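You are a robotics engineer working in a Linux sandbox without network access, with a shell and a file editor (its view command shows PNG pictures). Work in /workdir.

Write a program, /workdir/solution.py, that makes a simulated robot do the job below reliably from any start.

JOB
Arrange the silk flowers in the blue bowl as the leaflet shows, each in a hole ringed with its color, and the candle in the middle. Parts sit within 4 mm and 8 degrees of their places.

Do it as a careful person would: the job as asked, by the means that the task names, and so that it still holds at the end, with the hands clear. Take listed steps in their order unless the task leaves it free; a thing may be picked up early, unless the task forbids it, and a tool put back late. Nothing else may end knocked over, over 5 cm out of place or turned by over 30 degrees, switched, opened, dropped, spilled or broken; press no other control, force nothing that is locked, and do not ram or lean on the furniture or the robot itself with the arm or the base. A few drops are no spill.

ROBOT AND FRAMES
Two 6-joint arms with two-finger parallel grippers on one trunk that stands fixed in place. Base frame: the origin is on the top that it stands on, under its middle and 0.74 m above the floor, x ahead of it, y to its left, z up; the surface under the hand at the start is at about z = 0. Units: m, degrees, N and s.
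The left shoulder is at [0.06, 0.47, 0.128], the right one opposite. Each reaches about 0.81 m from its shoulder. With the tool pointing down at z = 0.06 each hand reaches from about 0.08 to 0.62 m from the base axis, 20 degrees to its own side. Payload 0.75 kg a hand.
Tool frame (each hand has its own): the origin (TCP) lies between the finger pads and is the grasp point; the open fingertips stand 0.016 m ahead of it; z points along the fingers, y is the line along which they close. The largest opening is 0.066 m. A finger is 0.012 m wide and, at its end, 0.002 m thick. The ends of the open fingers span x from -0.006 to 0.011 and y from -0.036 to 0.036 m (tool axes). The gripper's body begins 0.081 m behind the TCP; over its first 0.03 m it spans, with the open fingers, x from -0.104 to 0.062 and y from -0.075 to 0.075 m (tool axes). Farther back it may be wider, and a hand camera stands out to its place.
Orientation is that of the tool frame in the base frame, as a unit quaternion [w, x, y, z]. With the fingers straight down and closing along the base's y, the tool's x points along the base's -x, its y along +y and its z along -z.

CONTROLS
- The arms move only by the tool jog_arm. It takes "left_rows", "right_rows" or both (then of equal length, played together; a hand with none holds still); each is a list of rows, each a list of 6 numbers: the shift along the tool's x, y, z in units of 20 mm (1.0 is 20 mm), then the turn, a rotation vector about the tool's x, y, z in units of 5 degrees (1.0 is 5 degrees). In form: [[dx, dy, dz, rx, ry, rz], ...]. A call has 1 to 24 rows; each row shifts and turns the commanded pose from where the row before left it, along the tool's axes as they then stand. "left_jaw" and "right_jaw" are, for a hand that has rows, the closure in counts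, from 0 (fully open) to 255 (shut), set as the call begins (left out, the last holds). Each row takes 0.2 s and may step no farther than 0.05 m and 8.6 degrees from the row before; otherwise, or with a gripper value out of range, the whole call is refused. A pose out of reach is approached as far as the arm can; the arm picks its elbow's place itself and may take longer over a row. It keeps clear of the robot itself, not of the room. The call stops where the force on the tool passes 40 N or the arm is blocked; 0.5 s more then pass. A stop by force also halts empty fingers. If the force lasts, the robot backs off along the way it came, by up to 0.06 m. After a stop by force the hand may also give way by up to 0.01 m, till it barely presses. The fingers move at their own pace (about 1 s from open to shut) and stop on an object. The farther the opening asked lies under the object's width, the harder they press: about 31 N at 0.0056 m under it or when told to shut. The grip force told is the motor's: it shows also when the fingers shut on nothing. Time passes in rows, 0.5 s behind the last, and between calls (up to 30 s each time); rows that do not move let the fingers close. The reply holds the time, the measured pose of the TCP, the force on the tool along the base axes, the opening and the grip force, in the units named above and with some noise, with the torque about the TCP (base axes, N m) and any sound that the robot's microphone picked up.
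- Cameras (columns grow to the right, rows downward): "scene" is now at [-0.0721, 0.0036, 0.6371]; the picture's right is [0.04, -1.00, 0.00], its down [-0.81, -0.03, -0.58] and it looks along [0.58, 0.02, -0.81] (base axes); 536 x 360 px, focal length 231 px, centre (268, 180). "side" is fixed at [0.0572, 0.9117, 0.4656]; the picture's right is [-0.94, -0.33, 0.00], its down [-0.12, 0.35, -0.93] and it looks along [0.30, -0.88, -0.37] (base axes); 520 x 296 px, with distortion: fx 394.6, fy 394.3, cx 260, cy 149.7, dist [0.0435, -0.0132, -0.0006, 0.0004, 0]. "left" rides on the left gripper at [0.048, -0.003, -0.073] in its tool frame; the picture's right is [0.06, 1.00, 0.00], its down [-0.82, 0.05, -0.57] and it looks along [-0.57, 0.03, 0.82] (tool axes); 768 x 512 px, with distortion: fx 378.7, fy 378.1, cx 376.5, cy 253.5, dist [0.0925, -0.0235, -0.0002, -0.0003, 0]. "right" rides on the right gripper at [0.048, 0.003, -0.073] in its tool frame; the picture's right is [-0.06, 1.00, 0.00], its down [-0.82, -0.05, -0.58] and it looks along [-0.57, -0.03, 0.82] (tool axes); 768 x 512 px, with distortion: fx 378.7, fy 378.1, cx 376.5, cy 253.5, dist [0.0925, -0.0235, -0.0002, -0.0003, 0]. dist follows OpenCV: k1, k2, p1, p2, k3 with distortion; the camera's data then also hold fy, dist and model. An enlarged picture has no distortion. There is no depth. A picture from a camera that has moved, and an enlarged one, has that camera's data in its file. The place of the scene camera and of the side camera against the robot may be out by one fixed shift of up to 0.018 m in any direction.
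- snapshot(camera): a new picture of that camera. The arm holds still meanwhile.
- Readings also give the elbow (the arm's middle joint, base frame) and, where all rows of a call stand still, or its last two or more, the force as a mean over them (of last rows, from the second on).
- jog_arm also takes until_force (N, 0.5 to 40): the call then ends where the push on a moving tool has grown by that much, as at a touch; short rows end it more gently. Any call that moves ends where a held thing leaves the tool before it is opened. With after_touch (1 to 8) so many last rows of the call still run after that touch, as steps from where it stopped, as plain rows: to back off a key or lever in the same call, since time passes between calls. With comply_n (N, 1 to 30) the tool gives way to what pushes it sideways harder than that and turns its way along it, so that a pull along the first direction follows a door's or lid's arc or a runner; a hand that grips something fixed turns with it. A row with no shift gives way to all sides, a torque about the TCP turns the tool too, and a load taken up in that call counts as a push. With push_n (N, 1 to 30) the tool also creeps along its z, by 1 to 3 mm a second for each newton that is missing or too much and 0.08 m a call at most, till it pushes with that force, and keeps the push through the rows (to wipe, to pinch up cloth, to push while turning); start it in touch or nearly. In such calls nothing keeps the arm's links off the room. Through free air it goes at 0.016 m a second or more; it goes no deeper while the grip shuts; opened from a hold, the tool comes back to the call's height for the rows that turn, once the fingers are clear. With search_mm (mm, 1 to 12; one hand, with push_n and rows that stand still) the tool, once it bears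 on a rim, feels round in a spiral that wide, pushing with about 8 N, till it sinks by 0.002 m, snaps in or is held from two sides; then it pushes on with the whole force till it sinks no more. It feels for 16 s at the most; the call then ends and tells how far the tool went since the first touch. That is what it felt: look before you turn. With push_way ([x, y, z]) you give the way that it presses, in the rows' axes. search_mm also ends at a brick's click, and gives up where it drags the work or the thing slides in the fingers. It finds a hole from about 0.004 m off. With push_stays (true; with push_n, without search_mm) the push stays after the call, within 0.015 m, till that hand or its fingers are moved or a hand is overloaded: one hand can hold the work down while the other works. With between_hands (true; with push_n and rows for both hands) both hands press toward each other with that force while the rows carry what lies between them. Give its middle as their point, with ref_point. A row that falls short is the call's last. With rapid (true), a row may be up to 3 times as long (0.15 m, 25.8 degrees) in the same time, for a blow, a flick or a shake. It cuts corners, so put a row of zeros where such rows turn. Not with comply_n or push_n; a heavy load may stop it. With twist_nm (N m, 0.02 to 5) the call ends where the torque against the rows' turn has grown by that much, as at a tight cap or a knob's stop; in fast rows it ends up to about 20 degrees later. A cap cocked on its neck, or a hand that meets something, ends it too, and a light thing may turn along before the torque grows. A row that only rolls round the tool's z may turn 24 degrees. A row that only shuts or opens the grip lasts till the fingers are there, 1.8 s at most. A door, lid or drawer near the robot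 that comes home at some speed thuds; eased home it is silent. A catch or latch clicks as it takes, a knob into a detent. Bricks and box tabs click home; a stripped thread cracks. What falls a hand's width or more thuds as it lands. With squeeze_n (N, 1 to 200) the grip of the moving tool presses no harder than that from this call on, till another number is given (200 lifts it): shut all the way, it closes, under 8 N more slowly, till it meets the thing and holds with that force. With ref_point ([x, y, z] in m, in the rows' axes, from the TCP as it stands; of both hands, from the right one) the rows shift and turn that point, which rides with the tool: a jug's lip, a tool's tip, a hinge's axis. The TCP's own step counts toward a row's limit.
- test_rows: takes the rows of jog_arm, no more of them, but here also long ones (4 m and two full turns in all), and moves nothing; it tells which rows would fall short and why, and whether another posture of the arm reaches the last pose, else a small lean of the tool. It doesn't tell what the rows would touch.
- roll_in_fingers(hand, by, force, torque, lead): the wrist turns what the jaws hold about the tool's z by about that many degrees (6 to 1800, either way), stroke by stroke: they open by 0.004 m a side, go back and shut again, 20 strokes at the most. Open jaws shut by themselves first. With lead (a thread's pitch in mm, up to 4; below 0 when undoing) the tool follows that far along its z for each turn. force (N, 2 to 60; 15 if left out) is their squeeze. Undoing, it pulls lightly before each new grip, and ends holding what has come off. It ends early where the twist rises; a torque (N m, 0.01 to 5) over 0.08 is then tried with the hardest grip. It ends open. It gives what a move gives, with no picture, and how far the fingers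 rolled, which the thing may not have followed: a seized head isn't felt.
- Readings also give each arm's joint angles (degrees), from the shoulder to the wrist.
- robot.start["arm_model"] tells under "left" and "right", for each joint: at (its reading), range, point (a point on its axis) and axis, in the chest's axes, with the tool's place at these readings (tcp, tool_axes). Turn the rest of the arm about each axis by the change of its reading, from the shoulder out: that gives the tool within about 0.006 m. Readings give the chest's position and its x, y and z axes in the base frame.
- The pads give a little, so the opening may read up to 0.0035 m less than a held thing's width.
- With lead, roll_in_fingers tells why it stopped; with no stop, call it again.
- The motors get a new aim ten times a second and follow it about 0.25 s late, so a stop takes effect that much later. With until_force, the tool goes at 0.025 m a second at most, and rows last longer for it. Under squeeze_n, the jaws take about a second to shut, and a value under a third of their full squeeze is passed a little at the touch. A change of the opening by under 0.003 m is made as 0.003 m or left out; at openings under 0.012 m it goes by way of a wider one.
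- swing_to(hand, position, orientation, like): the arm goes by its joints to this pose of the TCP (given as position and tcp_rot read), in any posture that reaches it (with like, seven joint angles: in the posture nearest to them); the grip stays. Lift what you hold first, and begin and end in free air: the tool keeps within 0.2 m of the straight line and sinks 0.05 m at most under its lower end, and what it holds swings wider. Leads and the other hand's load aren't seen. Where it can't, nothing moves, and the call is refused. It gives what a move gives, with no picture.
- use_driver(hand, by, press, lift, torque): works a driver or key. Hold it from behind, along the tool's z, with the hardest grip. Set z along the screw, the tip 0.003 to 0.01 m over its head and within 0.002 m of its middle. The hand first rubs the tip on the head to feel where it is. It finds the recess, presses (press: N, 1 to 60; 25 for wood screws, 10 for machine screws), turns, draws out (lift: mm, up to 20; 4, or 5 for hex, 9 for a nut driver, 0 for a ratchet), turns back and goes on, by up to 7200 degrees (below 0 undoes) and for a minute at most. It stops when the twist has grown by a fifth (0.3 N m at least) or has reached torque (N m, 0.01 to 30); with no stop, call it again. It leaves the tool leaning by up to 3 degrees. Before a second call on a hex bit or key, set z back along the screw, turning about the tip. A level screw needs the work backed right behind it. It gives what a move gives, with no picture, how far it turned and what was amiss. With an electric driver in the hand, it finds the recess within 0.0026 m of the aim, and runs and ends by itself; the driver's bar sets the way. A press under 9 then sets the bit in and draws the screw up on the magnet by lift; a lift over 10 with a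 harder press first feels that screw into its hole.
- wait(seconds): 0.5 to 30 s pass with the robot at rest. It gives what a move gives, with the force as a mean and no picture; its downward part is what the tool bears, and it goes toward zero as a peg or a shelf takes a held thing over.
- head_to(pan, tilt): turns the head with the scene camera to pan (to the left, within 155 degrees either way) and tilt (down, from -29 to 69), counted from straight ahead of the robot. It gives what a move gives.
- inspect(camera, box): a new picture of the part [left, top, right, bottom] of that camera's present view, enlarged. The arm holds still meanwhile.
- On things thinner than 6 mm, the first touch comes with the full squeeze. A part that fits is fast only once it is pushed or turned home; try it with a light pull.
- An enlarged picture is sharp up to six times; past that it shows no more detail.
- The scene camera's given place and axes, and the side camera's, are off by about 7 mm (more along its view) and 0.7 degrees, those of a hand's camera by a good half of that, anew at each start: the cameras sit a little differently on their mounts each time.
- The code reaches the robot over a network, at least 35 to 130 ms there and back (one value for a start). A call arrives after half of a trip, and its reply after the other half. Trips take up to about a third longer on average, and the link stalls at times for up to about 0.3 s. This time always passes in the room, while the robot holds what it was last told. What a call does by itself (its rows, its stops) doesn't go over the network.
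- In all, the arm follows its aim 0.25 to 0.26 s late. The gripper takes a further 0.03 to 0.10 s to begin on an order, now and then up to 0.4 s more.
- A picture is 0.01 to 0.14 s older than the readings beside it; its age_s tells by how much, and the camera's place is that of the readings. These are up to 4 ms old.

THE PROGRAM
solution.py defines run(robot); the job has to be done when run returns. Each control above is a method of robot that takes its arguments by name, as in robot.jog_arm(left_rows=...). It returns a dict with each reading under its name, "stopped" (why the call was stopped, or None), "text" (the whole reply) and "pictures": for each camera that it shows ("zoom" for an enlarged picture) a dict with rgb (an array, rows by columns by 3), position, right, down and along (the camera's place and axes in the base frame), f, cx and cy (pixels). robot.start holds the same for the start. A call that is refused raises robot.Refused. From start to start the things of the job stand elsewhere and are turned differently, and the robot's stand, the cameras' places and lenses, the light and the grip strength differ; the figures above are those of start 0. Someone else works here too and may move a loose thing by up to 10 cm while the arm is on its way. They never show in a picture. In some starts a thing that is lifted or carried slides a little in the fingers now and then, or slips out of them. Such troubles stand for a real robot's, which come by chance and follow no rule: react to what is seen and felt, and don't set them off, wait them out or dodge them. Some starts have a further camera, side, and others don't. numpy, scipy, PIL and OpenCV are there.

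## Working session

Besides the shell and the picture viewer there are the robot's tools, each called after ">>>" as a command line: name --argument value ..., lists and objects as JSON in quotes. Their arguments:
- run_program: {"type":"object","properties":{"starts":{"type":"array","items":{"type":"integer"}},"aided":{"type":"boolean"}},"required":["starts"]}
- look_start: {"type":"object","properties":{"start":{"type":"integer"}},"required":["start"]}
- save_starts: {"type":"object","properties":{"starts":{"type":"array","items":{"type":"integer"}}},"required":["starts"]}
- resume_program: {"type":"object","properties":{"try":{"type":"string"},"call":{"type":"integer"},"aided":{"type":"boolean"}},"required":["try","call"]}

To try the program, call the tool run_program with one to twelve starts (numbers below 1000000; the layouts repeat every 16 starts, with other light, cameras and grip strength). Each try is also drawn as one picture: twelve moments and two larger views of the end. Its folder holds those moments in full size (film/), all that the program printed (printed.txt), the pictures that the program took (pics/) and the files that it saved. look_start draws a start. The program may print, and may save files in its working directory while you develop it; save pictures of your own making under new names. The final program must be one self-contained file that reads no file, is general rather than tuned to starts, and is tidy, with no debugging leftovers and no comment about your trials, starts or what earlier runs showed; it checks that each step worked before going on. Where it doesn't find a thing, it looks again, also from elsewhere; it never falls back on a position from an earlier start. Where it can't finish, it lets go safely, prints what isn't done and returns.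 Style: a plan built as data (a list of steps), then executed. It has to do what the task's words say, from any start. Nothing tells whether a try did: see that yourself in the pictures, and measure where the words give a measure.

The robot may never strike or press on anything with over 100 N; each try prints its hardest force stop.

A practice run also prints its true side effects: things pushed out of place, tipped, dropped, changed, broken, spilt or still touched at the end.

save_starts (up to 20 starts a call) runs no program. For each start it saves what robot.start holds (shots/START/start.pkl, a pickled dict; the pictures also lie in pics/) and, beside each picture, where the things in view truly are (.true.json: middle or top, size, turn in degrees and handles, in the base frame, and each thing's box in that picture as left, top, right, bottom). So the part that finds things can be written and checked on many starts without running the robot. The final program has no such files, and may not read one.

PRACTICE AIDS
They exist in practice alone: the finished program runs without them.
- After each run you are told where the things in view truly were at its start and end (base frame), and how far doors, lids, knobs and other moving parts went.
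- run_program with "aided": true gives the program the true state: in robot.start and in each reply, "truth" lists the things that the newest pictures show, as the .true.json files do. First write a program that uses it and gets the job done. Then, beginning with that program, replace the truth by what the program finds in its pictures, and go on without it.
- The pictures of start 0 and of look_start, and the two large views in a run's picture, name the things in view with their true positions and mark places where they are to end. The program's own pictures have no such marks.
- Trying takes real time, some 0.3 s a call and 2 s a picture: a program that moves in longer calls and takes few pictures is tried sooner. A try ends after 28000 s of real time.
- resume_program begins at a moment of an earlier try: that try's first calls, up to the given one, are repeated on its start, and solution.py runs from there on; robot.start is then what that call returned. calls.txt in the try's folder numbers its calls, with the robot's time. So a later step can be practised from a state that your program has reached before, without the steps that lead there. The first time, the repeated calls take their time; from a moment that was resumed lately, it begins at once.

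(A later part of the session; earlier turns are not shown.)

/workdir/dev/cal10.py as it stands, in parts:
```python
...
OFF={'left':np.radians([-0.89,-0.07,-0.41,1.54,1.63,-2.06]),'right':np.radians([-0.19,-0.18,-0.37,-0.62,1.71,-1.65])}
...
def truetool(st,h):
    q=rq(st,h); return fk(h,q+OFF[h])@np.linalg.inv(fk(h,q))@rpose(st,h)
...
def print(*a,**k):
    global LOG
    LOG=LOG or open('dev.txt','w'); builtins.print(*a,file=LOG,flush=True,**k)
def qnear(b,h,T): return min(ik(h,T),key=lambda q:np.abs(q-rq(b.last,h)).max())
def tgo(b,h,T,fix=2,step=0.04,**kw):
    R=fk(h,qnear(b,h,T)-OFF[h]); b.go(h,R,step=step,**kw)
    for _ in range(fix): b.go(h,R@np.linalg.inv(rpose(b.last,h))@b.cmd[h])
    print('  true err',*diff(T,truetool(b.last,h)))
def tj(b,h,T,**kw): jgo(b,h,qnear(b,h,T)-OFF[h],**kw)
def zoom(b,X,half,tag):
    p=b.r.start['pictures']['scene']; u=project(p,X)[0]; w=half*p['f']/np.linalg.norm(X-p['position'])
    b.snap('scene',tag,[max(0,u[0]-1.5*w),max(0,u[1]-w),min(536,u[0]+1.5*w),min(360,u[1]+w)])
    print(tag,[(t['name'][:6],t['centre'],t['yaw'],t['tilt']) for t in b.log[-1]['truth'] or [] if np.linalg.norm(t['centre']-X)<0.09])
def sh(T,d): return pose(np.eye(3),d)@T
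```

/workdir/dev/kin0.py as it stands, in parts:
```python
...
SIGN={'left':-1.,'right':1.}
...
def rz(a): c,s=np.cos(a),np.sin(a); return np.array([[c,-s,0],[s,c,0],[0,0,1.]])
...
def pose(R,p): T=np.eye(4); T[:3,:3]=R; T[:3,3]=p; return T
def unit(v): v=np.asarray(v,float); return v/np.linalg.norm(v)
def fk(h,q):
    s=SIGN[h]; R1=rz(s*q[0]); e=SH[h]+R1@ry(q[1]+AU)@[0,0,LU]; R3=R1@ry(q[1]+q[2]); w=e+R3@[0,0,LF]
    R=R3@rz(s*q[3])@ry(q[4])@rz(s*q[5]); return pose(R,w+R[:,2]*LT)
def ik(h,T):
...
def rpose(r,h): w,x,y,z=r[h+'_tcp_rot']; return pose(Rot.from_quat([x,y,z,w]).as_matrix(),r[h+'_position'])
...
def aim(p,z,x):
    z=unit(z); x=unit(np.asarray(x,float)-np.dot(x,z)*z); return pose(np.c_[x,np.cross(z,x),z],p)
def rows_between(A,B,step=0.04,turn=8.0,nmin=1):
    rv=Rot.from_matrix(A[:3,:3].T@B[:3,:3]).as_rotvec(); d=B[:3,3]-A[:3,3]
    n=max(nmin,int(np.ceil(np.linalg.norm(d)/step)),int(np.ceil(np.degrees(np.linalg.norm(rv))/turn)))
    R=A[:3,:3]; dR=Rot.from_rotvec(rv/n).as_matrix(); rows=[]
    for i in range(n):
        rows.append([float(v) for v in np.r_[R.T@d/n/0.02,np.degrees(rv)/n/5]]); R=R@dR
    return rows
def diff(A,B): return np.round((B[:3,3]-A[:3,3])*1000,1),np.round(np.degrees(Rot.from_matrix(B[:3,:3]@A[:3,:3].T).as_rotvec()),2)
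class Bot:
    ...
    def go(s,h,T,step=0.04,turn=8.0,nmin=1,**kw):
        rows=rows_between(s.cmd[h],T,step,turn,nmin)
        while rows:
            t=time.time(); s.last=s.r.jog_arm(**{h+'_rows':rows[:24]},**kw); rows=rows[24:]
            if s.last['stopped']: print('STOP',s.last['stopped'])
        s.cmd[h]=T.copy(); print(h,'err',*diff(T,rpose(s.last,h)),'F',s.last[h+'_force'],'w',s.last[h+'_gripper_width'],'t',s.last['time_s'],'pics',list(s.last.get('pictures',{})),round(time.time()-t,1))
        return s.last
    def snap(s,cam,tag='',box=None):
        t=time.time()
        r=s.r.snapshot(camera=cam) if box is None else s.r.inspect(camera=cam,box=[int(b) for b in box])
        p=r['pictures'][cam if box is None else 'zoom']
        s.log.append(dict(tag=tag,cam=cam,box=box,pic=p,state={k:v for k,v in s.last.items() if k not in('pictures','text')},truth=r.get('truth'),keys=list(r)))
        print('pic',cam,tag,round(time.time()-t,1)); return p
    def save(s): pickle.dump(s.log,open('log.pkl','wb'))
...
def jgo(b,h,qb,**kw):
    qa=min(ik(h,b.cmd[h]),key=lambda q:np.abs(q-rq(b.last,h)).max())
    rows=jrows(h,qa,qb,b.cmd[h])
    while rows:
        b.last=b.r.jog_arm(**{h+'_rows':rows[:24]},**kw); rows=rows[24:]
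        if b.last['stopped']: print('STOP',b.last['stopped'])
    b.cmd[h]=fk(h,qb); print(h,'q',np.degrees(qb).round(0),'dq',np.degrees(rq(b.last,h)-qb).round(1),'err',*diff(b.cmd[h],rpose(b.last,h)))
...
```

View /tmp/a.png

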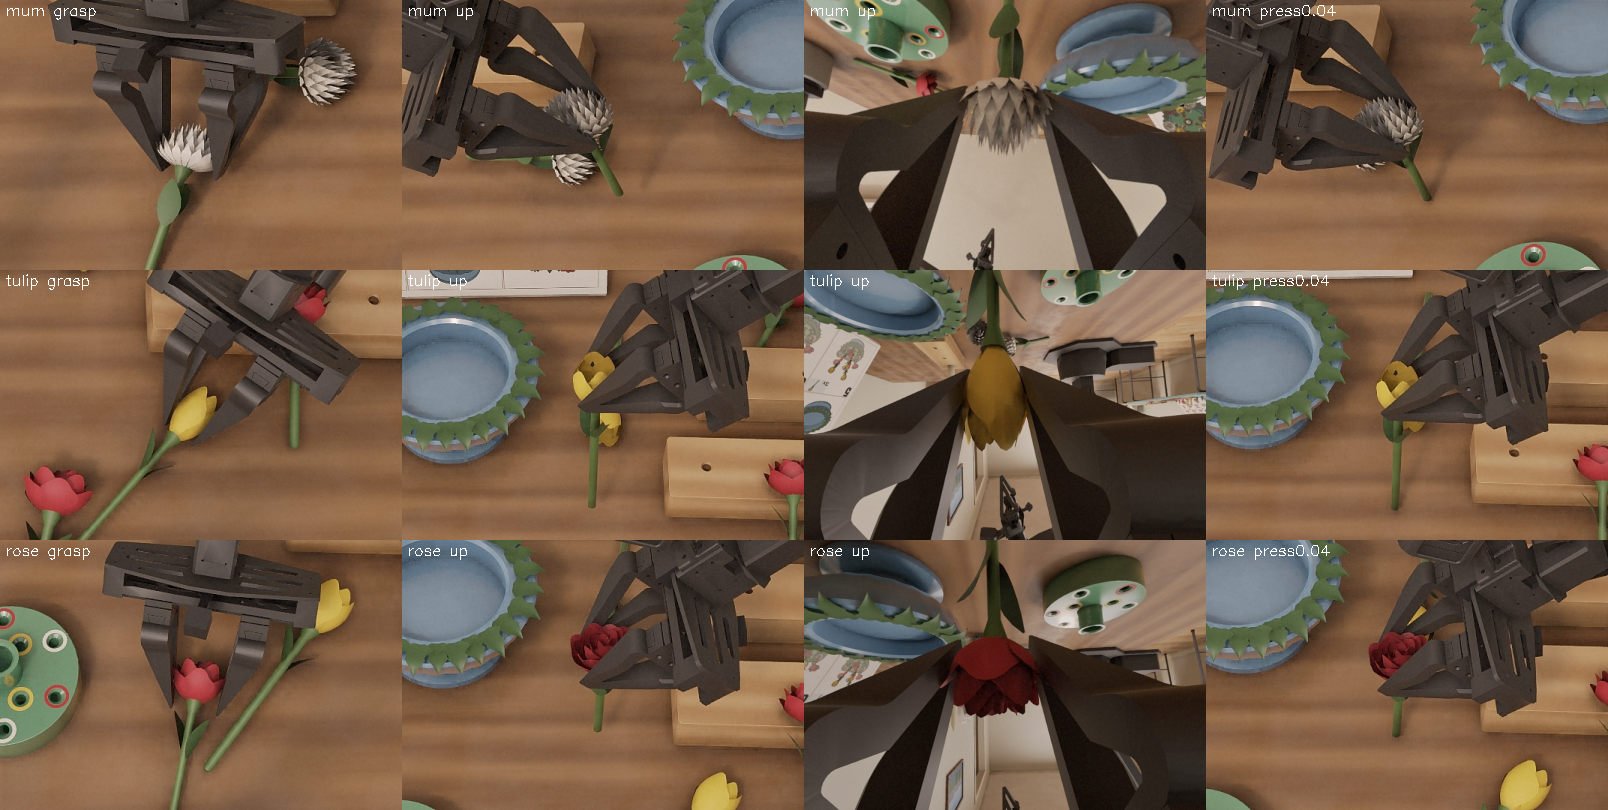

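```bash
cd /workdir/dev && cat > exp5.py <<'E'
def run(robot):
    b=Bot(robot); h='left'
    park={h:np.radians([0,-25,85,0,100,0]) for h in SIGN}
    for k in SIGN: jgo(b,k,park[k])
    def tru(name,X):
        zoom(b,np.array(X),0.1,name); t=min([t for t in b.log[-1]['truth'] if name.split()[0] in t['name']],key=lambda t:np.linalg.norm(np.array(t['centre'])-X)); return t
    def line(A,B,n,servo=True,tag=''):
        qc=qnear(b,h,b.cmd[h]); off=qc-qnear(b,h,rpose(b.last,h))
        for k in range(1,n+1):
            T=sh(A,(B[:3,3]-A[:3,3])*k/n); q=qnear(b,h,T)-OFF[h]
            rows=rows_between(b.cmd[h],fk(h,q+off)); b.last=robot.jog_arm(left_rows=rows); b.cmd[h]=fk(h,q+off)
            print('L',tag,k,*diff(T,truetool(b.last,h)),b.last['left_force'],b.last['left_gripper_width'],b.last['stopped'],[l for l in b.last['text'].split('\n') if 'sound' in l or 'heard' in l])
            if servo: off=qnear(b,h,b.cmd[h])-qnear(b,h,rpose(b.last,h))
    G=aim([0.19,0.105,0.049],[0,0,-1],[-0.4,1,0])@pose(np.eye(3),[-0.002,0,0])
    tj(b,h,sh(G,[0,0,0.1]),left_jaw=60); tgo(b,h,sh(G,[0,0,0.03]),fix=1); line(sh(G,[0,0,0.03]),G,5,tag='down')
    b.go(h,b.cmd[h],nmin=7,left_jaw=255); print('GRIP',b.last[h+'_gripper_width'],b.last[h+'_gripper_force'])
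    tgo(b,h,sh(G,[0,0,0.11]),fix=1); b.snap(h,'frog held'); tru('frog lifted',[0.19,0.105,0.14])
    P=pose(rz(0.6)@G[:3,:3],np.array([0.423,0.072,0.049+0.04])+rz(0.6)@(G[:3,3]-[0.19,0.105,0.049]))
    tj(b,h,sh(P,[0,0,0.07])); tgo(b,h,sh(P,[0,0,0.06]),fix=1); line(sh(P,[0,0,0.06]),sh(P,[0,0,0.036]),6,tag='frog hover'); t=tru('frog hover',[0.423,0.072,0.1])
    line(sh(P,[0,0,0.036]),sh(P,[0,0,-0.008]),11,False,'frog in')
    b.go(h,b.cmd[h],nmin=5,left_jaw=80); tgo(b,h,sh(P,[0,0,0.1]),fix=0); jgo(b,h,park[h]); t=tru('frog in',[0.423,0.072,0.07])
    fc=np.array(t['centre'])+[0,0,0.003]; fy=np.radians(t['yaw'])
    for c,hd,k,miss in (([0.241,0.329,0.016],-12,0,0.0),([0.348,0.279,0.016],-101+0,1,0.003)):
        a=np.radians(hd); t=np.radians(78); ax=np.array([np.cos(a)*np.sin(t),np.sin(a)*np.sin(t),np.cos(t)]); H=np.array(c)+ax*0.041
        up=unit([0,0,1]-ax*ax[2]); th=np.radians(45); z=-ax*np.cos(th)-up*np.sin(th); G=aim(H,z,-ax)@pose(np.eye(3),[-0.002,0,-0.002])
        tj(b,h,sh(G,[0,0,0.14]),left_jaw=0); tgo(b,h,G@pose(np.eye(3),[0,0,-0.04]),fix=1); tgo(b,h,G,step=0.01)
        b.go(h,b.cmd[h],nmin=7,left_jaw=255); print('GRIP',b.last[h+'_gripper_width'],b.last[h+'_gripper_force']); tgo(b,h,sh(G,[0,0,0.2]),fix=0)
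        F=np.linalg.inv(G)@aim(H-ax*0.1005,ax,up)
        a=fy+k*2*np.pi/3; er=np.array([np.cos(a),np.sin(a),0]); hx=er*np.sin(np.radians(24))+[0,0,np.cos(np.radians(24))]; mouth=fc+er*0.0445
        c=[aim(mouth,hx,er)@pose(rz(r),[0,0,0])@np.linalg.inv(F) for r in np.arange(0,6.28,0.1)]
        c=[T for T in c if ik(h,sh(T,hx*0.06)) and ik(h,sh(T,-hx*0.03)) and ik(h,sh(T,hx*0.06))[0][2]>0.6 and ik(h,T)[0][4]>0.3 and T[0,2]>-0.1]; W=min(c,key=lambda T:T[2,2])
        tj(b,h,sh(W,hx*0.06)); tgo(b,h,sh(W,hx*0.03),fix=1); t=tru('white hover',mouth+hx*0.09); e=np.array(t['centre'])-(truetool(b.last,h)@F@[0,0,0.0595,1])[:3]; print('offset',e)
        W=sh(W,-e+np.cross(hx,er)*miss); line(sh(W,hx*0.03),sh(W,hx*0.003),7,tag='hover'); tru('white mouth',mouth+hx*0.03); b.snap(h,'mouth')
        line(sh(W,hx*0.003),sh(W,-hx*0.033),9,False,'in'); t=tru('white pushed',mouth+hx*0.03); b.snap(h,'pushed')
        b.go(h,b.cmd[h],nmin=5,left_jaw=30); b.go(h,b.cmd[h]@pose(np.eye(3),[0,0,-0.06]),step=0.02); jgo(b,h,park[h]); t=tru('white in',mouth+hx*0.03); d=np.array(t['centre'])-mouth; print('along',d@hx,'side',d-hx*(d@hx))
    z=unit([0.5,0,-0.866]); G=aim([0.443,0.417,0.165],z,[-1,0,0])@pose(np.eye(3),[-0.002,0,-0.002])
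    tj(b,h,G@pose(np.eye(3),[0,0,-0.08]),left_jaw=40); tgo(b,h,G,step=0.01); b.go(h,b.cmd[h],nmin=7,left_jaw=255); print('GRIP',b.last[h+'_gripper_width'],b.last[h+'_gripper_force'])
    line(G,sh(G,[0,0,0.04]),5,False,'pull'); tgo(b,h,sh(G,[0,0,0.15]),fix=0); tru('candle up',[0.443,0.417,0.25]); b.snap(h,'candle')
    F=np.linalg.inv(G)@pose(np.eye(3),[0.443,0.417,0.007]); W=pose(rz(-0.8),fc+[0,0,0.024])@np.linalg.inv(F); up=np.array([0,0,1.])
    tj(b,h,sh(W,up*0.08)); tgo(b,h,sh(W,up*0.03),fix=1); t=tru('candle hover',fc+up*0.15); e=np.array(t['centre'])-(truetool(b.last,h)@F@[0,0,0.095,1])[:3]; print('offset',e); W=sh(W,-e)
    line(sh(W,up*0.03),sh(W,up*0.003),7,tag='hover'); line(sh(W,up*0.003),sh(W,-up*0.045),12,False,'in'); tru('candle pushed',fc+up*0.1)
    b.go(h,b.cmd[h],nmin=5,left_jaw=30); b.go(h,b.cmd[h]@pose(np.eye(3),[0,0,-0.06]),step=0.02); jgo(b,h,park[h]); tru('candle in',fc+up*0.1)
    b.save()
E
cat kin0.py cal10.py exp5.py > ../solution.py
```

```text
(no output)
```

>>> run_program --starts '[10]' --aided true

```text
start 10: the program crashed; ended at 97 s after 88 calls; force stops 3, the hardest at 51 N; side effects: none; picture: runs/008_start10/film.png
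truly, at the start (base frame, m): footed bowl middle [0.423, 0.072, 0.036], turned 13.0 degrees; flower frog middle [0.19, 0.105, 0.027], turned 63.0 degrees; white silk chrysanthemum middle [0.355, -0.45, 0.016], turned 36.0 degrees; red silk rose middle [0.522, -0.256, 0.013], turned -114.0 degrees; white silk chrysanthemum middle [0.241, 0.329, 0.016], turned -12.0 degrees; red silk rose middle [0.137, -0.027, 0.013], turned 62.0 degrees; white silk chrysanthemum middle [0.348, 0.279, 0.016], turned -101.0 degrees; red silk rose middle [0.277, -0.232, 0.032], turned 71.0 degrees; yellow silk tulip middle [0.188, -0.096, 0.011], turned 45.0 degrees; yellow silk tulip middle [0.466, -0.085, 0.011], turned -101.0 degrees; yellow silk tulip middle [0.474, -0.383, 0.011], turned 156.0 degrees; taper candle middle [0.443, 0.417, 0.102], turned -91.0 degrees; stem holder middle [0.324, -0.258, 0.018], turned -94.0 degrees; stem holder middle [0.434, -0.265, 0.018], turned -94.0 degrees; stem holder middle [0.442, 0.349, 0.018], turned -91.0 degrees; centerpiece leaflet middle [0.677, 0.121, 0.133], turned -91.0 degrees
truly, at the end (base frame, m): footed bowl middle [0.423, 0.071, 0.036], turned 12.0 degrees; flower frog middle [0.424, 0.07, 0.074], turned 93.0 degrees; white silk chrysanthemum middle [0.355, -0.45, 0.016], turned 36.0 degrees; red silk rose middle [0.522, -0.256, 0.013], turned -114.0 degrees; white silk chrysanthemum middle [0.421, 0.13, 0.105], turned 86.0 degrees; red silk rose middle [0.137, -0.027, 0.013], turned 62.0 degrees; white silk chrysanthemum middle [0.348, 0.279, 0.016], turned -101.0 degrees; red silk rose middle [0.277, -0.232, 0.032], turned 71.0 degrees; yellow silk tulip middle [0.188, -0.096, 0.011], turned 45.0 degrees; yellow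 silk tulip middle [0.466, -0.085, 0.011], turned -101.0 degrees; yellow silk tulip middle [0.474, -0.383, 0.011], turned 156.0 degrees; taper candle middle [0.443, 0.417, 0.102], turned -91.0 degrees; stem holder middle [0.324, -0.258, 0.018], turned -94.0 degrees; stem holder middle [0.434, -0.265, 0.018], turned -94.0 degrees; centerpiece leaflet middle [0.677, 0.121, 0.133], turned -91.0 degrees; stem holder middle [0.442, 0.349, 0.018], turned -91.0 degrees
Traceback (most recent call last):
  File "solution.py", line 134, in run
    W=sh(W,-e+np.cross(hx,er)*miss); line(sh(W,hx*0.03),sh(W,hx*0.003),7,tag='hover'); tru('white mouth',mouth+hx*0.03); b.snap(h,'mouth')
                                     ~~~~^^^^^^^^^^^^^^^^^^^^^^^^^^^^^^^^^^^^^^^^^^^^
  File "solution.py", line 111, in line
    T=sh(A,(B[:3,3]-A[:3,3])*k/n); q=qnear(b,h,T)-OFF[h]
                                     ~~~~~^^^^^^^
  File "solution.py", line 91, in qnear
    def qnear(b,h,T): return min(ik(h,T),key=lambda q:np.abs(q-rq(b.last,h)).max())
                             ~~~^^^^^^^^^^^^^^^^^^^^^^^^^^^^^^^^^^^^^^^^^^^^^^^^^^^
ValueError: min() iterable argument is empty
```

```bash
cd /workdir/runs/008_start10; grep -vE "^left |^right |^pic|true err" dev.txt | cut -c1-150 | sed 's/  */ /g; s/None \[\]//'
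```

```text
L down 1 [0.8 0.3 0.2] [ 0.03 -0.13 0.18] [0.6, -1.1, 1.2] 0.05 
L down 2 [-0.4 -0.3 -0.7] [ 0.19 -0.1 -0.05] [0.4, -0.1, 1.7] 0.05 
L down 3 [-1.3 -0.2 -0.3] [-0.26 0.03 -0.18] [-0.4, 0.1, 0.8] 0.05 
L down 4 [-1.5 0. 0.5] [-0.35 0.09 -0.16] [0.2, -1.3, 0.9] 0.05 
L down 5 [-1.7 0.1 -0.8] [ 0.29 0.21 -0.14] [1.0, 0.4, 0.8] 0.05 
GRIP 0.0274 28.1
frog lifted [('flower', [0.192, 0.104, 0.14], 63.0, 1)]
L frog hover 1 [-0.5 -2.4 -1.4] [ 0.05 0.18 -0.11] [2.1, -2.3, -5.9] 0.0274 
L frog hover 2 [-0.5 -2.6 -2.2] [ 0.05 0.18 -0.09] [2.1, -4.6, -5.0] 0.0274 
L frog hover 3 [-2.1 -0.5 -7.7] [0.25 0.49 0.08] [5.4, -5.9, -5.2] 0.0274 
L frog hover 4 [-0.3 2. -3.6] [ 0.69 0.36 -0.06] [1.6, -1.7, -6.6] 0.0274 
L frog hover 5 [ 2.3 -0.6 3.8] [-0.42 -0.64 -0.05] [4.3, -5.6, -5.1] 0.0274 
L frog hover 6 [0.8 0.6 1.4] [-0.05 -0.15 -0.03] [5.4, -6.5, -6.6] 0.0274 
frog hover [('footed', [0.423, 0.072, 0.036], 13.0, 0), ('flower', [0.426, 0.071, 0.105], 98.0, 1)]
L frog in 1 [ 0.4 1. -1.7] [-0.02 -0.04 -0.1 ] [6.0, -5.9, -5.3] 0.0274 
L frog in 2 [0.8 0.8 0.6] [-0.19 -0.23 -0.08] [5.3, -5.2, -5.2] 0.0274 
L frog in 3 [0.1 1. 3. ] [-0.19 -0.23 -0.07] [4.0, -4.7, -4.7] 0.0274 
L frog in 4 [-0.4 0.9 6.1] [-0.3 -0.2 -0.06] [2.4, -2.4, -1.6] 0.0274 
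L frog in 5 [-0.5 0.9 9.9] [-0.62 -0.47 -0.05] [1.1, -0.8, 0.8] 0.0274 
L frog in 6 [-0.5 1. 13.6] [-0.65 -0.58 -0.05] [-0.6, -1.7, 3.6] 0.0274 
L frog in 7 [-1. 1.5 17.3] [-0.92 -0.74 -0.03] [-1.0, 0.9, 4.6] 0.0274 
L frog in 8 [-1.2 1.5 20.6] [-0.92 -0.74 -0.02] [-2.2, 2.5, 6.0] 0.0274 
L frog in 9 [-1.3 1.6 24.1] [-1.27 -1.12 -0.01] [-3.5, 4.1, 9.8] 0.0274 
L frog in 10 [-1. 1.8 27.5] [-1.27 -1.12 0. ] [-5.7, 5.3, 11.3] 0.0274 
L frog in 11 [-2. 2. 30.8] [-1.27 -1.12 0.01] [-8.2, 7.4, 11.8] 0.0274 
frog in [('footed', [0.423, 0.071, 0.036], 12.0, 0), ('flower', [0.422, 0.071, 0.074], 96.0, 0)]
GRIP 0.0348 26.2
white hover [('white ', [0.415, 0.148, 0.155], 94.0, 24)]
offset [ 0.00137732 -0.00331005 -0.00118336]
L hover 1 [ 0.3 -1. -6.6] [0.63 0.63 0.15] [3.4, -2.1, 2.2] 0.0348 
L hover 2 [ 0. -0.3 -3.6] [ 0.47 0.2 -0.25] [3.0, -3.7, 0.8] 0.0348 
L hover 3 [-1. -0.1 0.4] [-0.11 0.27 -0.33] [4.1, -4.1, 0.8] 0.0348 
L hover 4 [-0.3 0.7 3.9] [-0.3 -0.25 0.16] [2.4, -1.5, 0.5] 0.0348 
L hover 5 [1.3 1. 3.7] [-0.62 -0.62 0.28] [1.6, -2.3, 0.8] 0.0348 
L hover 6 [-1.4 -0.4 3.5] [-0.2 -0.41 -0.25] [-2.3, 1.5, 0.2] 0.0348 
L hover 7 [-0.9 -0.5 -0.1] [ 0.11 -0.06 -0.25] [-0.4, 1.4, -0.2] 0.0348 
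white mouth [('footed', [0.423, 0.071, 0.036], 12.0, 0), ('flower', [0.422, 0.071, 0.074], 96.0, 0), ('white ', [0.414, 0.14, 0.133], 93.0, 23)]
L in 1 [-0.9 0.3 -1.4] [0.58 0.4 0.09] [-0.5, 1.6, -1.2] 0.0348 
L in 2 [-0. 1. 0.6] [0.28 0.22 0.06] [-1.2, 2.4, 1.3] 0.0348 
L in 3 [1.1 1.1 1.3] [0.12 0. 0.27] [0.3, 0.1, 1.0] 0.0348 
L in 4 [0.9 1.1 1.3] [-0.05 0.01 0.21] [0.5, -0.1, 2.0] 0.0348 
L in 5 [0.8 1.3 0.8] [0.2 0.11 0.15] [-1.1, 0.4, 0.2] 0.0348 
L in 6 [0.8 1.3 0.4] [0.28 0.2 0.18] [-0.9, 0.7, 0.5] 0.0348 
L in 7 [ 0.2 1.4 -0.7] [0.51 0.48 0.07] [-2.8, 2.7, 0.0] 0.0348 
L in 8 [0.7 1.9 1. ] [0.53 0.43 0.32] [-1.1, 1.9, 2.7] 0.0348 
L in 9 [0.5 3.3 4.6] [0.37 0.26 0.37] [-2.0, 2.0, 6.7] 0.0348 
white pushed [('footed', [0.423, 0.071, 0.036], 12.0, 0), ('flower', [0.422, 0.071, 0.074], 96.0, 0), ('white ', [0.417, 0.129, 0.106], 94.0, 24)]
white in [('footed', [0.423, 0.071, 0.036], 12.0, 0), ('flower', [0.422, 0.071, 0.074], 96.0, 0), ('white ', [0.417, 0.13, 0.105], 94.0, 27)]
along 0.03155807131245745 side [ 0.00099323 0.00197827 -0.00082973]
STOP stopped in row 1 (left hand): the force on the tool passed its limit at 51 N (the readings are from after the stop); the commanded pose is now th
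STOP stopped in row 2 (left hand): the force on the tool passed its limit at 46 N (the readings are from after the stop); the commanded pose is now th
STOP stopped in row 2 (left hand): the force on the tool passed its limit at 45 N (the readings are from after the stop); the commanded pose is now th
GRIP 0.0 22.3
white hover []
offset [ 0.06230174 0.10401592 -0.05904932]
```

```bash
cd /workdir/dev && grep STOP ../runs/008_start10/dev.txt | head -1; cat > exp6.py <<'E'
def run(robot):
    b=Bot(robot); rng=np.random.default_rng(3); out=[]
    park={h:np.radians([0,-25,85,0,100,0]) for h in SIGN}
    for k in SIGN: jgo(b,k,park[k])
    def play(h,qs):
        rows=[]
        for q in qs: T=fk(h,q); rows+=rows_between(b.cmd[h],T,0.049,8.5); b.cmd[h]=T
        b.last=robot.jog_arm(**{h+'_rows':rows}); return qnear(b,h,rpose(b.last,h))
    tipo=np.array([0.0707,0,0.0707,1])
    for h in SIGN:
        n=0
        while n<5:
            tip=np.array([rng.uniform(0.22,0.42),rng.uniform(-0.05,0.18),0.12]); a=rng.uniform(0,6.28); hx=np.array([0.4*np.cos(a),0.4*np.sin(a),0.917])
            W=aim(tip,hx,rng.normal(size=3))@np.linalg.inv(aim(tipo[:3],-tipo[:3],[0,1,0]))
            s=[[q for q in ik(h,sh(W,hx*d)) if q[4]>0.3 and q[2]>0.55] for d in (0.04,0,-0.03)]
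            if not all(s) or W[2,2]>-0.6 or abs(s[1][0][5])>2.5: continue
            n+=1; Q=lambda d:min(ik(h,sh(W,hx*d)),key=lambda q:np.abs(q-s[1][0]).max()); q0=Q(0)
            def err(q,d=0):
                e=(fk(h,q)@tipo-W@tipo)[:3]-hx*d; return np.linalg.norm(e-hx*(e@hx))*1000,e@hx*1000
            def rec(tag,q,qc,d=0): out.append((h,n,tag,*err(q,d),np.degrees(q-Q(d)),np.degrees(qc-Q(d)))); print(h,n,tag,np.round(err(q,d),1),np.round(out[-1][-2],2),np.round(out[-1][-1],2))
            jgo(b,h,Q(0.04)); off=np.zeros(6)
            for i in range(6):
                q=play(h,[q0+off]); rec(f'A{i}',q,q0+off); off+=0.8*(q0-q)
            off=np.zeros(6)
            for i in range(4):
                q=play(h,[Q(d)+off for d in (0.015,0.03,0.03,0.025,0.02,0.015,0.01,0.005,0)]); rec(f'C{i}',q,q0+off)
                if i<3: off+=(q0-q)
            for d in (-0.006,-0.012,-0.02): q=play(h,[Q(d)+off]); rec(f'Cin{d}',q,Q(d)+off,d)
            off=np.zeros(6); amp=np.radians([1.0,1.5,1.5,1.0,1.0,1.0])
            for i in range(4):
                q=play(h,[q0+off+amp*k for k in (1,1,-0.75,-0.75,0.55,0.55,-0.4,-0.4,0.25,0.25,-0.12,-0.12,0,0)]); rec(f'B{i}',q,q0+off); off+=(q0-q)
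            jgo(b,h,Q(0.04)+[0,-0.15,0,0,0,0])
        jgo(b,h,park[h])
    pickle.dump(out,open('out.pkl','wb'))
E
cat kin0.py cal10.py exp6.py > ../solution.py
```

```text
STOP stopped in row 1 (left hand): the force on the tool passed its limit at 51 N (the readings are from after the stop); the commanded pose is now the measured one
```

>>> run_program --starts '[10,6]' --aided true

```text
start 10: the program ran to its end; ended at 365 s after 196 calls; force stops 0; side effects: none; picture: runs/009_start10/film.png
truly, at the start (base frame, m): footed bowl middle [0.423, 0.072, 0.036], turned 13.0 degrees; flower frog middle [0.19, 0.105, 0.027], turned 63.0 degrees; white silk chrysanthemum middle [0.355, -0.45, 0.016], turned 36.0 degrees; red silk rose middle [0.522, -0.256, 0.013], turned -114.0 degrees; white silk chrysanthemum middle [0.241, 0.329, 0.016], turned -12.0 degrees; red silk rose middle [0.137, -0.027, 0.013], turned 62.0 degrees; white silk chrysanthemum middle [0.348, 0.279, 0.016], turned -101.0 degrees; red silk rose middle [0.277, -0.232, 0.032], turned 71.0 degrees; yellow silk tulip middle [0.188, -0.096, 0.011], turned 45.0 degrees; yellow silk tulip middle [0.466, -0.085, 0.011], turned -101.0 degrees; yellow silk tulip middle [0.474, -0.383, 0.011], turned 156.0 degrees; taper candle middle [0.443, 0.417, 0.102], turned -91.0 degrees; stem holder middle [0.324, -0.258, 0.018], turned -94.0 degrees; stem holder middle [0.434, -0.265, 0.018], turned -94.0 degrees; stem holder middle [0.442, 0.349, 0.018], turned -91.0 degrees; centerpiece leaflet middle [0.677, 0.121, 0.133], turned -91.0 degrees
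truly, at the end (base frame, m): footed bowl middle [0.423, 0.072, 0.036], turned 13.0 degrees; flower frog middle [0.19, 0.105, 0.027], turned 63.0 degrees; white silk chrysanthemum middle [0.355, -0.45, 0.016], turned 36.0 degrees; red silk rose middle [0.522, -0.256, 0.013], turned -114.0 degrees; white silk chrysanthemum middle [0.241, 0.329, 0.016], turned -12.0 degrees; red silk rose middle [0.137, -0.027, 0.013], turned 62.0 degrees; white silk chrysanthemum middle [0.348, 0.279, 0.016], turned -101.0 degrees; red silk rose middle [0.277, -0.232, 0.032], turned 71.0 degrees; yellow silk tulip middle [0.188, -0.096, 0.011], turned 45.0 degrees; yellow silk tulip middle [0.466, -0.085, 0.011], turned -101.0 degrees; yellow silk tulip middle [0.474, -0.383, 0.011], turned 156.0 degrees; taper candle middle [0.443, 0.417, 0.102], turned -91.0 degrees; stem holder middle [0.442, 0.349, 0.018], turned -91.0 degrees; stem holder middle [0.324, -0.258, 0.018], turned -94.0 degrees; stem holder middle [0.434, -0.265, 0.018], turned -94.0 degrees

start 6: the program ran to its end; ended at 369 s after 196 calls; force stops 0; side effects: none; picture: runs/009_start6/film.png
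truly, at the start (base frame, m): footed bowl middle [0.238, 0.05, 0.036], turned 74.0 degrees; flower frog middle [0.24, 0.27, 0.027], turned -39.0 degrees; white silk chrysanthemum middle [0.278, -0.394, 0.016], turned -170.0 degrees; red silk rose middle [0.511, -0.106, 0.013], turned -162.0 degrees; white silk chrysanthemum middle [0.54, 0.347, 0.016], turned 90.0 degrees; red silk rose middle [0.135, -0.165, 0.013], turned -156.0 degrees; white silk chrysanthemum middle [0.273, 0.407, 0.016], turned -150.0 degrees; red silk rose middle [0.538, -0.029, 0.013], turned -156.0 degrees; yellow silk tulip middle [0.497, 0.118, 0.011], turned 132.0 degrees; yellow silk tulip middle [0.374, -0.39, 0.011], turned -49.0 degrees; yellow silk tulip middle [0.501, -0.263, 0.011], turned 142.0 degrees; taper candle middle [0.464, 0.437, 0.102], turned -77.0 degrees; stem holder middle [0.302, -0.22, 0.018], turned -92.0 degrees; stem holder middle [0.411, -0.223, 0.018], turned -92.0 degrees; centerpiece leaflet middle [0.669, 0.05, 0.133], turned -90.0 degrees; stem holder middle [0.48, 0.371, 0.018], turned -77.0 degrees
truly, at the end (base frame, m): footed bowl middle [0.238, 0.05, 0.036], turned 74.0 degrees; flower frog middle [0.24, 0.27, 0.027], turned -39.0 degrees; white silk chrysanthemum middle [0.278, -0.394, 0.016], turned -170.0 degrees; red silk rose middle [0.511, -0.106, 0.013], turned -162.0 degrees; white silk chrysanthemum middle [0.54, 0.347, 0.016], turned 90.0 degrees; red silk rose middle [0.135, -0.165, 0.013], turned -156.0 degrees; white silk chrysanthemum middle [0.273, 0.407, 0.016], turned -150.0 degrees; red silk rose middle [0.538, -0.029, 0.013], turned -156.0 degrees; yellow silk tulip middle [0.497, 0.118, 0.011], turned 132.0 degrees; yellow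 silk tulip middle [0.374, -0.39, 0.011], turned -49.0 degrees; yellow silk tulip middle [0.501, -0.263, 0.011], turned 142.0 degrees; taper candle middle [0.464, 0.437, 0.102], turned -77.0 degrees; stem holder middle [0.48, 0.371, 0.018], turned -77.0 degrees
```

```bash
cd /workdir/runs; python3 - <<'E'
import pickle,numpy as np
np.set_printoptions(precision=1,suppress=True,linewidth=200)
O=pickle.load(open('009_start10/out.pkl','rb'))+pickle.load(open('009_start6/out.pkl','rb'))
for t in dict.fromkeys(o[2] for o in O):
    a=np.array([o[3:5] for o in O if o[2]==t]); print(t.ljust(10),'lat mean %.1f max %.1f | axial rms %.1f'%(a[:,0].mean(),a[:,0].max(),np.sqrt((a[:,1]**2).mean())),np.sort(a[:,0])[-6:],'joint rms',np.sqrt(np.mean([o[5]**2 for o in O if o[2]==t],0)).round(2).tolist())
E
grep -E "^(left|right) [12] [ABC]" 009_start6/dev.txt | head -17 | sed 's/  */ /g'
```

```text
A0         lat mean 3.4 max 7.2 | axial rms 6.5 [4.1 4.5 4.9 5.3 5.8 7.2] joint rms [0.35, 0.88, 0.76, 0.32, 0.67, 0.53]
A1         lat mean 1.5 max 4.5 | axial rms 1.4 [1.7 1.7 1.8 1.9 4.2 4.5] joint rms [0.12, 0.18, 0.29, 0.3, 0.2, 0.3]
A2         lat mean 1.1 max 3.1 | axial rms 1.7 [1.2 1.2 1.5 1.6 2.2 3.1] joint rms [0.09, 0.17, 0.32, 0.23, 0.27, 0.24]
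A3         lat mean 1.1 max 3.0 | axial rms 1.9 [1.2 1.4 1.4 1.7 2.  3. ] joint rms [0.08, 0.16, 0.31, 0.19, 0.18, 0.23]
A4         lat mean 1.9 max 4.9 | axial rms 2.1 [2.2 2.3 2.5 3.2 3.6 4.9] joint rms [0.1, 0.18, 0.24, 0.22, 0.26, 0.18]
A5         lat mean 2.0 max 4.0 | axial rms 2.0 [2.8 2.8 3.  3.1 3.6 4. ] joint rms [0.1, 0.19, 0.22, 0.18, 0.28, 0.18]
C0         lat mean 3.7 max 7.1 | axial rms 5.9 [4.9 5.  5.3 5.8 6.3 7.1] joint rms [0.33, 0.8, 0.65, 0.34, 0.54, 0.37]
C1         lat mean 1.2 max 2.9 | axial rms 0.6 [1.3 1.5 1.7 1.8 2.3 2.9] joint rms [0.1, 0.25, 0.38, 0.16, 0.32, 0.26]
C2         lat mean 1.0 max 2.8 | axial rms 0.9 [1.4 1.5 1.5 1.9 2.1 2.8] joint rms [0.09, 0.23, 0.36, 0.16, 0.29, 0.22]
C3         lat mean 0.9 max 3.3 | axial rms 1.1 [1.2 1.2 1.3 1.6 1.9 3.3] joint rms [0.1, 0.24, 0.3, 0.18, 0.27, 0.24]
Cin-0.006  lat mean 1.0 max 3.0 | axial rms 1.1 [1.4 1.4 1.7 1.8 2.2 3. ] joint rms [0.1, 0.22, 0.29, 0.17, 0.25, 0.23]
Cin-0.012  lat mean 1.0 max 1.8 | axial rms 0.8 [1.2 1.2 1.6 1.6 1.7 1.8] joint rms [0.1, 0.19, 0.26, 0.16, 0.22, 0.2]
Cin-0.02   lat mean 1.0 max 2.5 | axial rms 0.7 [1.2 1.4 1.4 1.8 1.9 2.5] joint rms [0.07, 0.17, 0.29, 0.16, 0.19, 0.22]
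B0         lat mean 2.0 max 3.7 | axial rms 3.0 [3.3 3.3 3.4 3.4 3.4 3.7] joint rms [0.14, 0.44, 0.48, 0.38, 0.4, 0.29]
B1         lat mean 2.1 max 3.8 | axial rms 2.9 [3.1 3.1 3.1 3.4 3.5 3.8] joint rms [0.13, 0.28, 0.31, 0.14, 0.26, 0.22]
B2         lat mean 1.8 max 4.2 | axial rms 2.8 [2.3 2.4 2.4 2.8 3.4 4.2] joint rms [0.11, 0.31, 0.42, 0.16, 0.27, 0.25]
B3         lat mean 1.7 max 3.0 | axial rms 2.2 [2.3 2.5 2.5 2.8 2.9 3. ] joint rms [0.13, 0.39, 0.44, 0.19, 0.26, 0.22]
left 1 A0 [ 4.5 -5.8] [-0.21 0.68 0.01 -0.26 0.18 0.34] [0. 0. 0. 0. 0. 0.]
left 1 A1 [ 1.7 -2.5] [-0.18 0.22 0.28 0.28 -0.17 -0.14] [ 0.17 -0.54 -0.01 0.2 -0.15 -0.27]
left 1 A2 [ 1.1 -0.5] [-0.16 0.02 0.2 0.23 -0.12 -0.18] [ 0.31 -0.72 -0.23 -0.02 -0.01 -0.16]
left 1 A3 [ 0.8 -2.2] [ 0.14 -0.05 0.3 -0.18 -0.06 -0.23] [ 0.44 -0.74 -0.39 -0.2 0.09 -0.02]
left 1 A4 [ 1.8 -2.2] [ 0.15 -0.05 0.19 -0.26 0.23 0. ] [ 0.33 -0.7 -0.63 -0.05 0.13 0.17]
left 1 A5 [4. 0.6] [ 0.16 0. -0.26 0.26 0.46 0.22] [ 0.21 -0.66 -0.79 0.16 -0.05 0.17]
left 1 C0 [ 5.3 -5.7] [-0.33 0.86 -0.07 0.01 -0.02 0.31] [0. 0. 0. 0. 0. 0.]
left 1 C1 [1.5 0.3] [-0.16 0.16 -0.22 0.06 0.22 -0.3 ] [ 0.33 -0.86 0.07 -0.01 0.02 -0.31]
left 1 C2 [ 0.5 -0.2] [ 0.05 0.13 -0.18 -0.01 0.09 -0.12] [ 0.5 -1.02 0.29 -0.07 -0.21 -0.01]
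left 1 C3 [0.5 0.2] [ 0.04 -0.05 0.01 -0.04 0. 0.12] [ 0.45 -1.15 0.46 -0.07 -0.3 0.11]
left 1 Cin-0.006 [1.7 0.9] [ 0.12 -0.2 0.03 -0.15 0.01 0.45] [ 0.45 -1.15 0.46 -0.07 -0.3 0.11]
left 1 Cin-0.012 [1.1 1.2] [-0.03 -0.18 0. -0.06 0.15 0.16] [ 0.45 -1.15 0.46 -0.07 -0.3 0.11]
left 1 Cin-0.02 [1. 0.7] [ 0.03 -0.17 0.07 -0.06 0.05 0.16] [ 0.45 -1.15 0.46 -0.07 -0.3 0.11]
left 1 B0 [ 3.3 -6.4] [-0.06 0.56 0.3 -0.06 -0.12 -0.17] [0. 0. 0. 0. 0. 0.]
left 1 B1 [3.1 7.5] [-0.12 -0.61 -0.36 0.21 0.4 -0.07] [ 0.06 -0.56 -0.3 0.06 0.12 0.17]
left 1 B2 [ 1.8 -4.5] [ 0.08 0.11 0.47 -0.35 -0.14 0.31] [ 0.18 0.06 0.07 -0.15 -0.28 0.24]
left 1 B3 [3. 1.7] [-0.05 0.34 -0.6 0.05 -0.14 0.14] [ 0.1 -0.05 -0.4 0.2 -0.14 -0.07]
```

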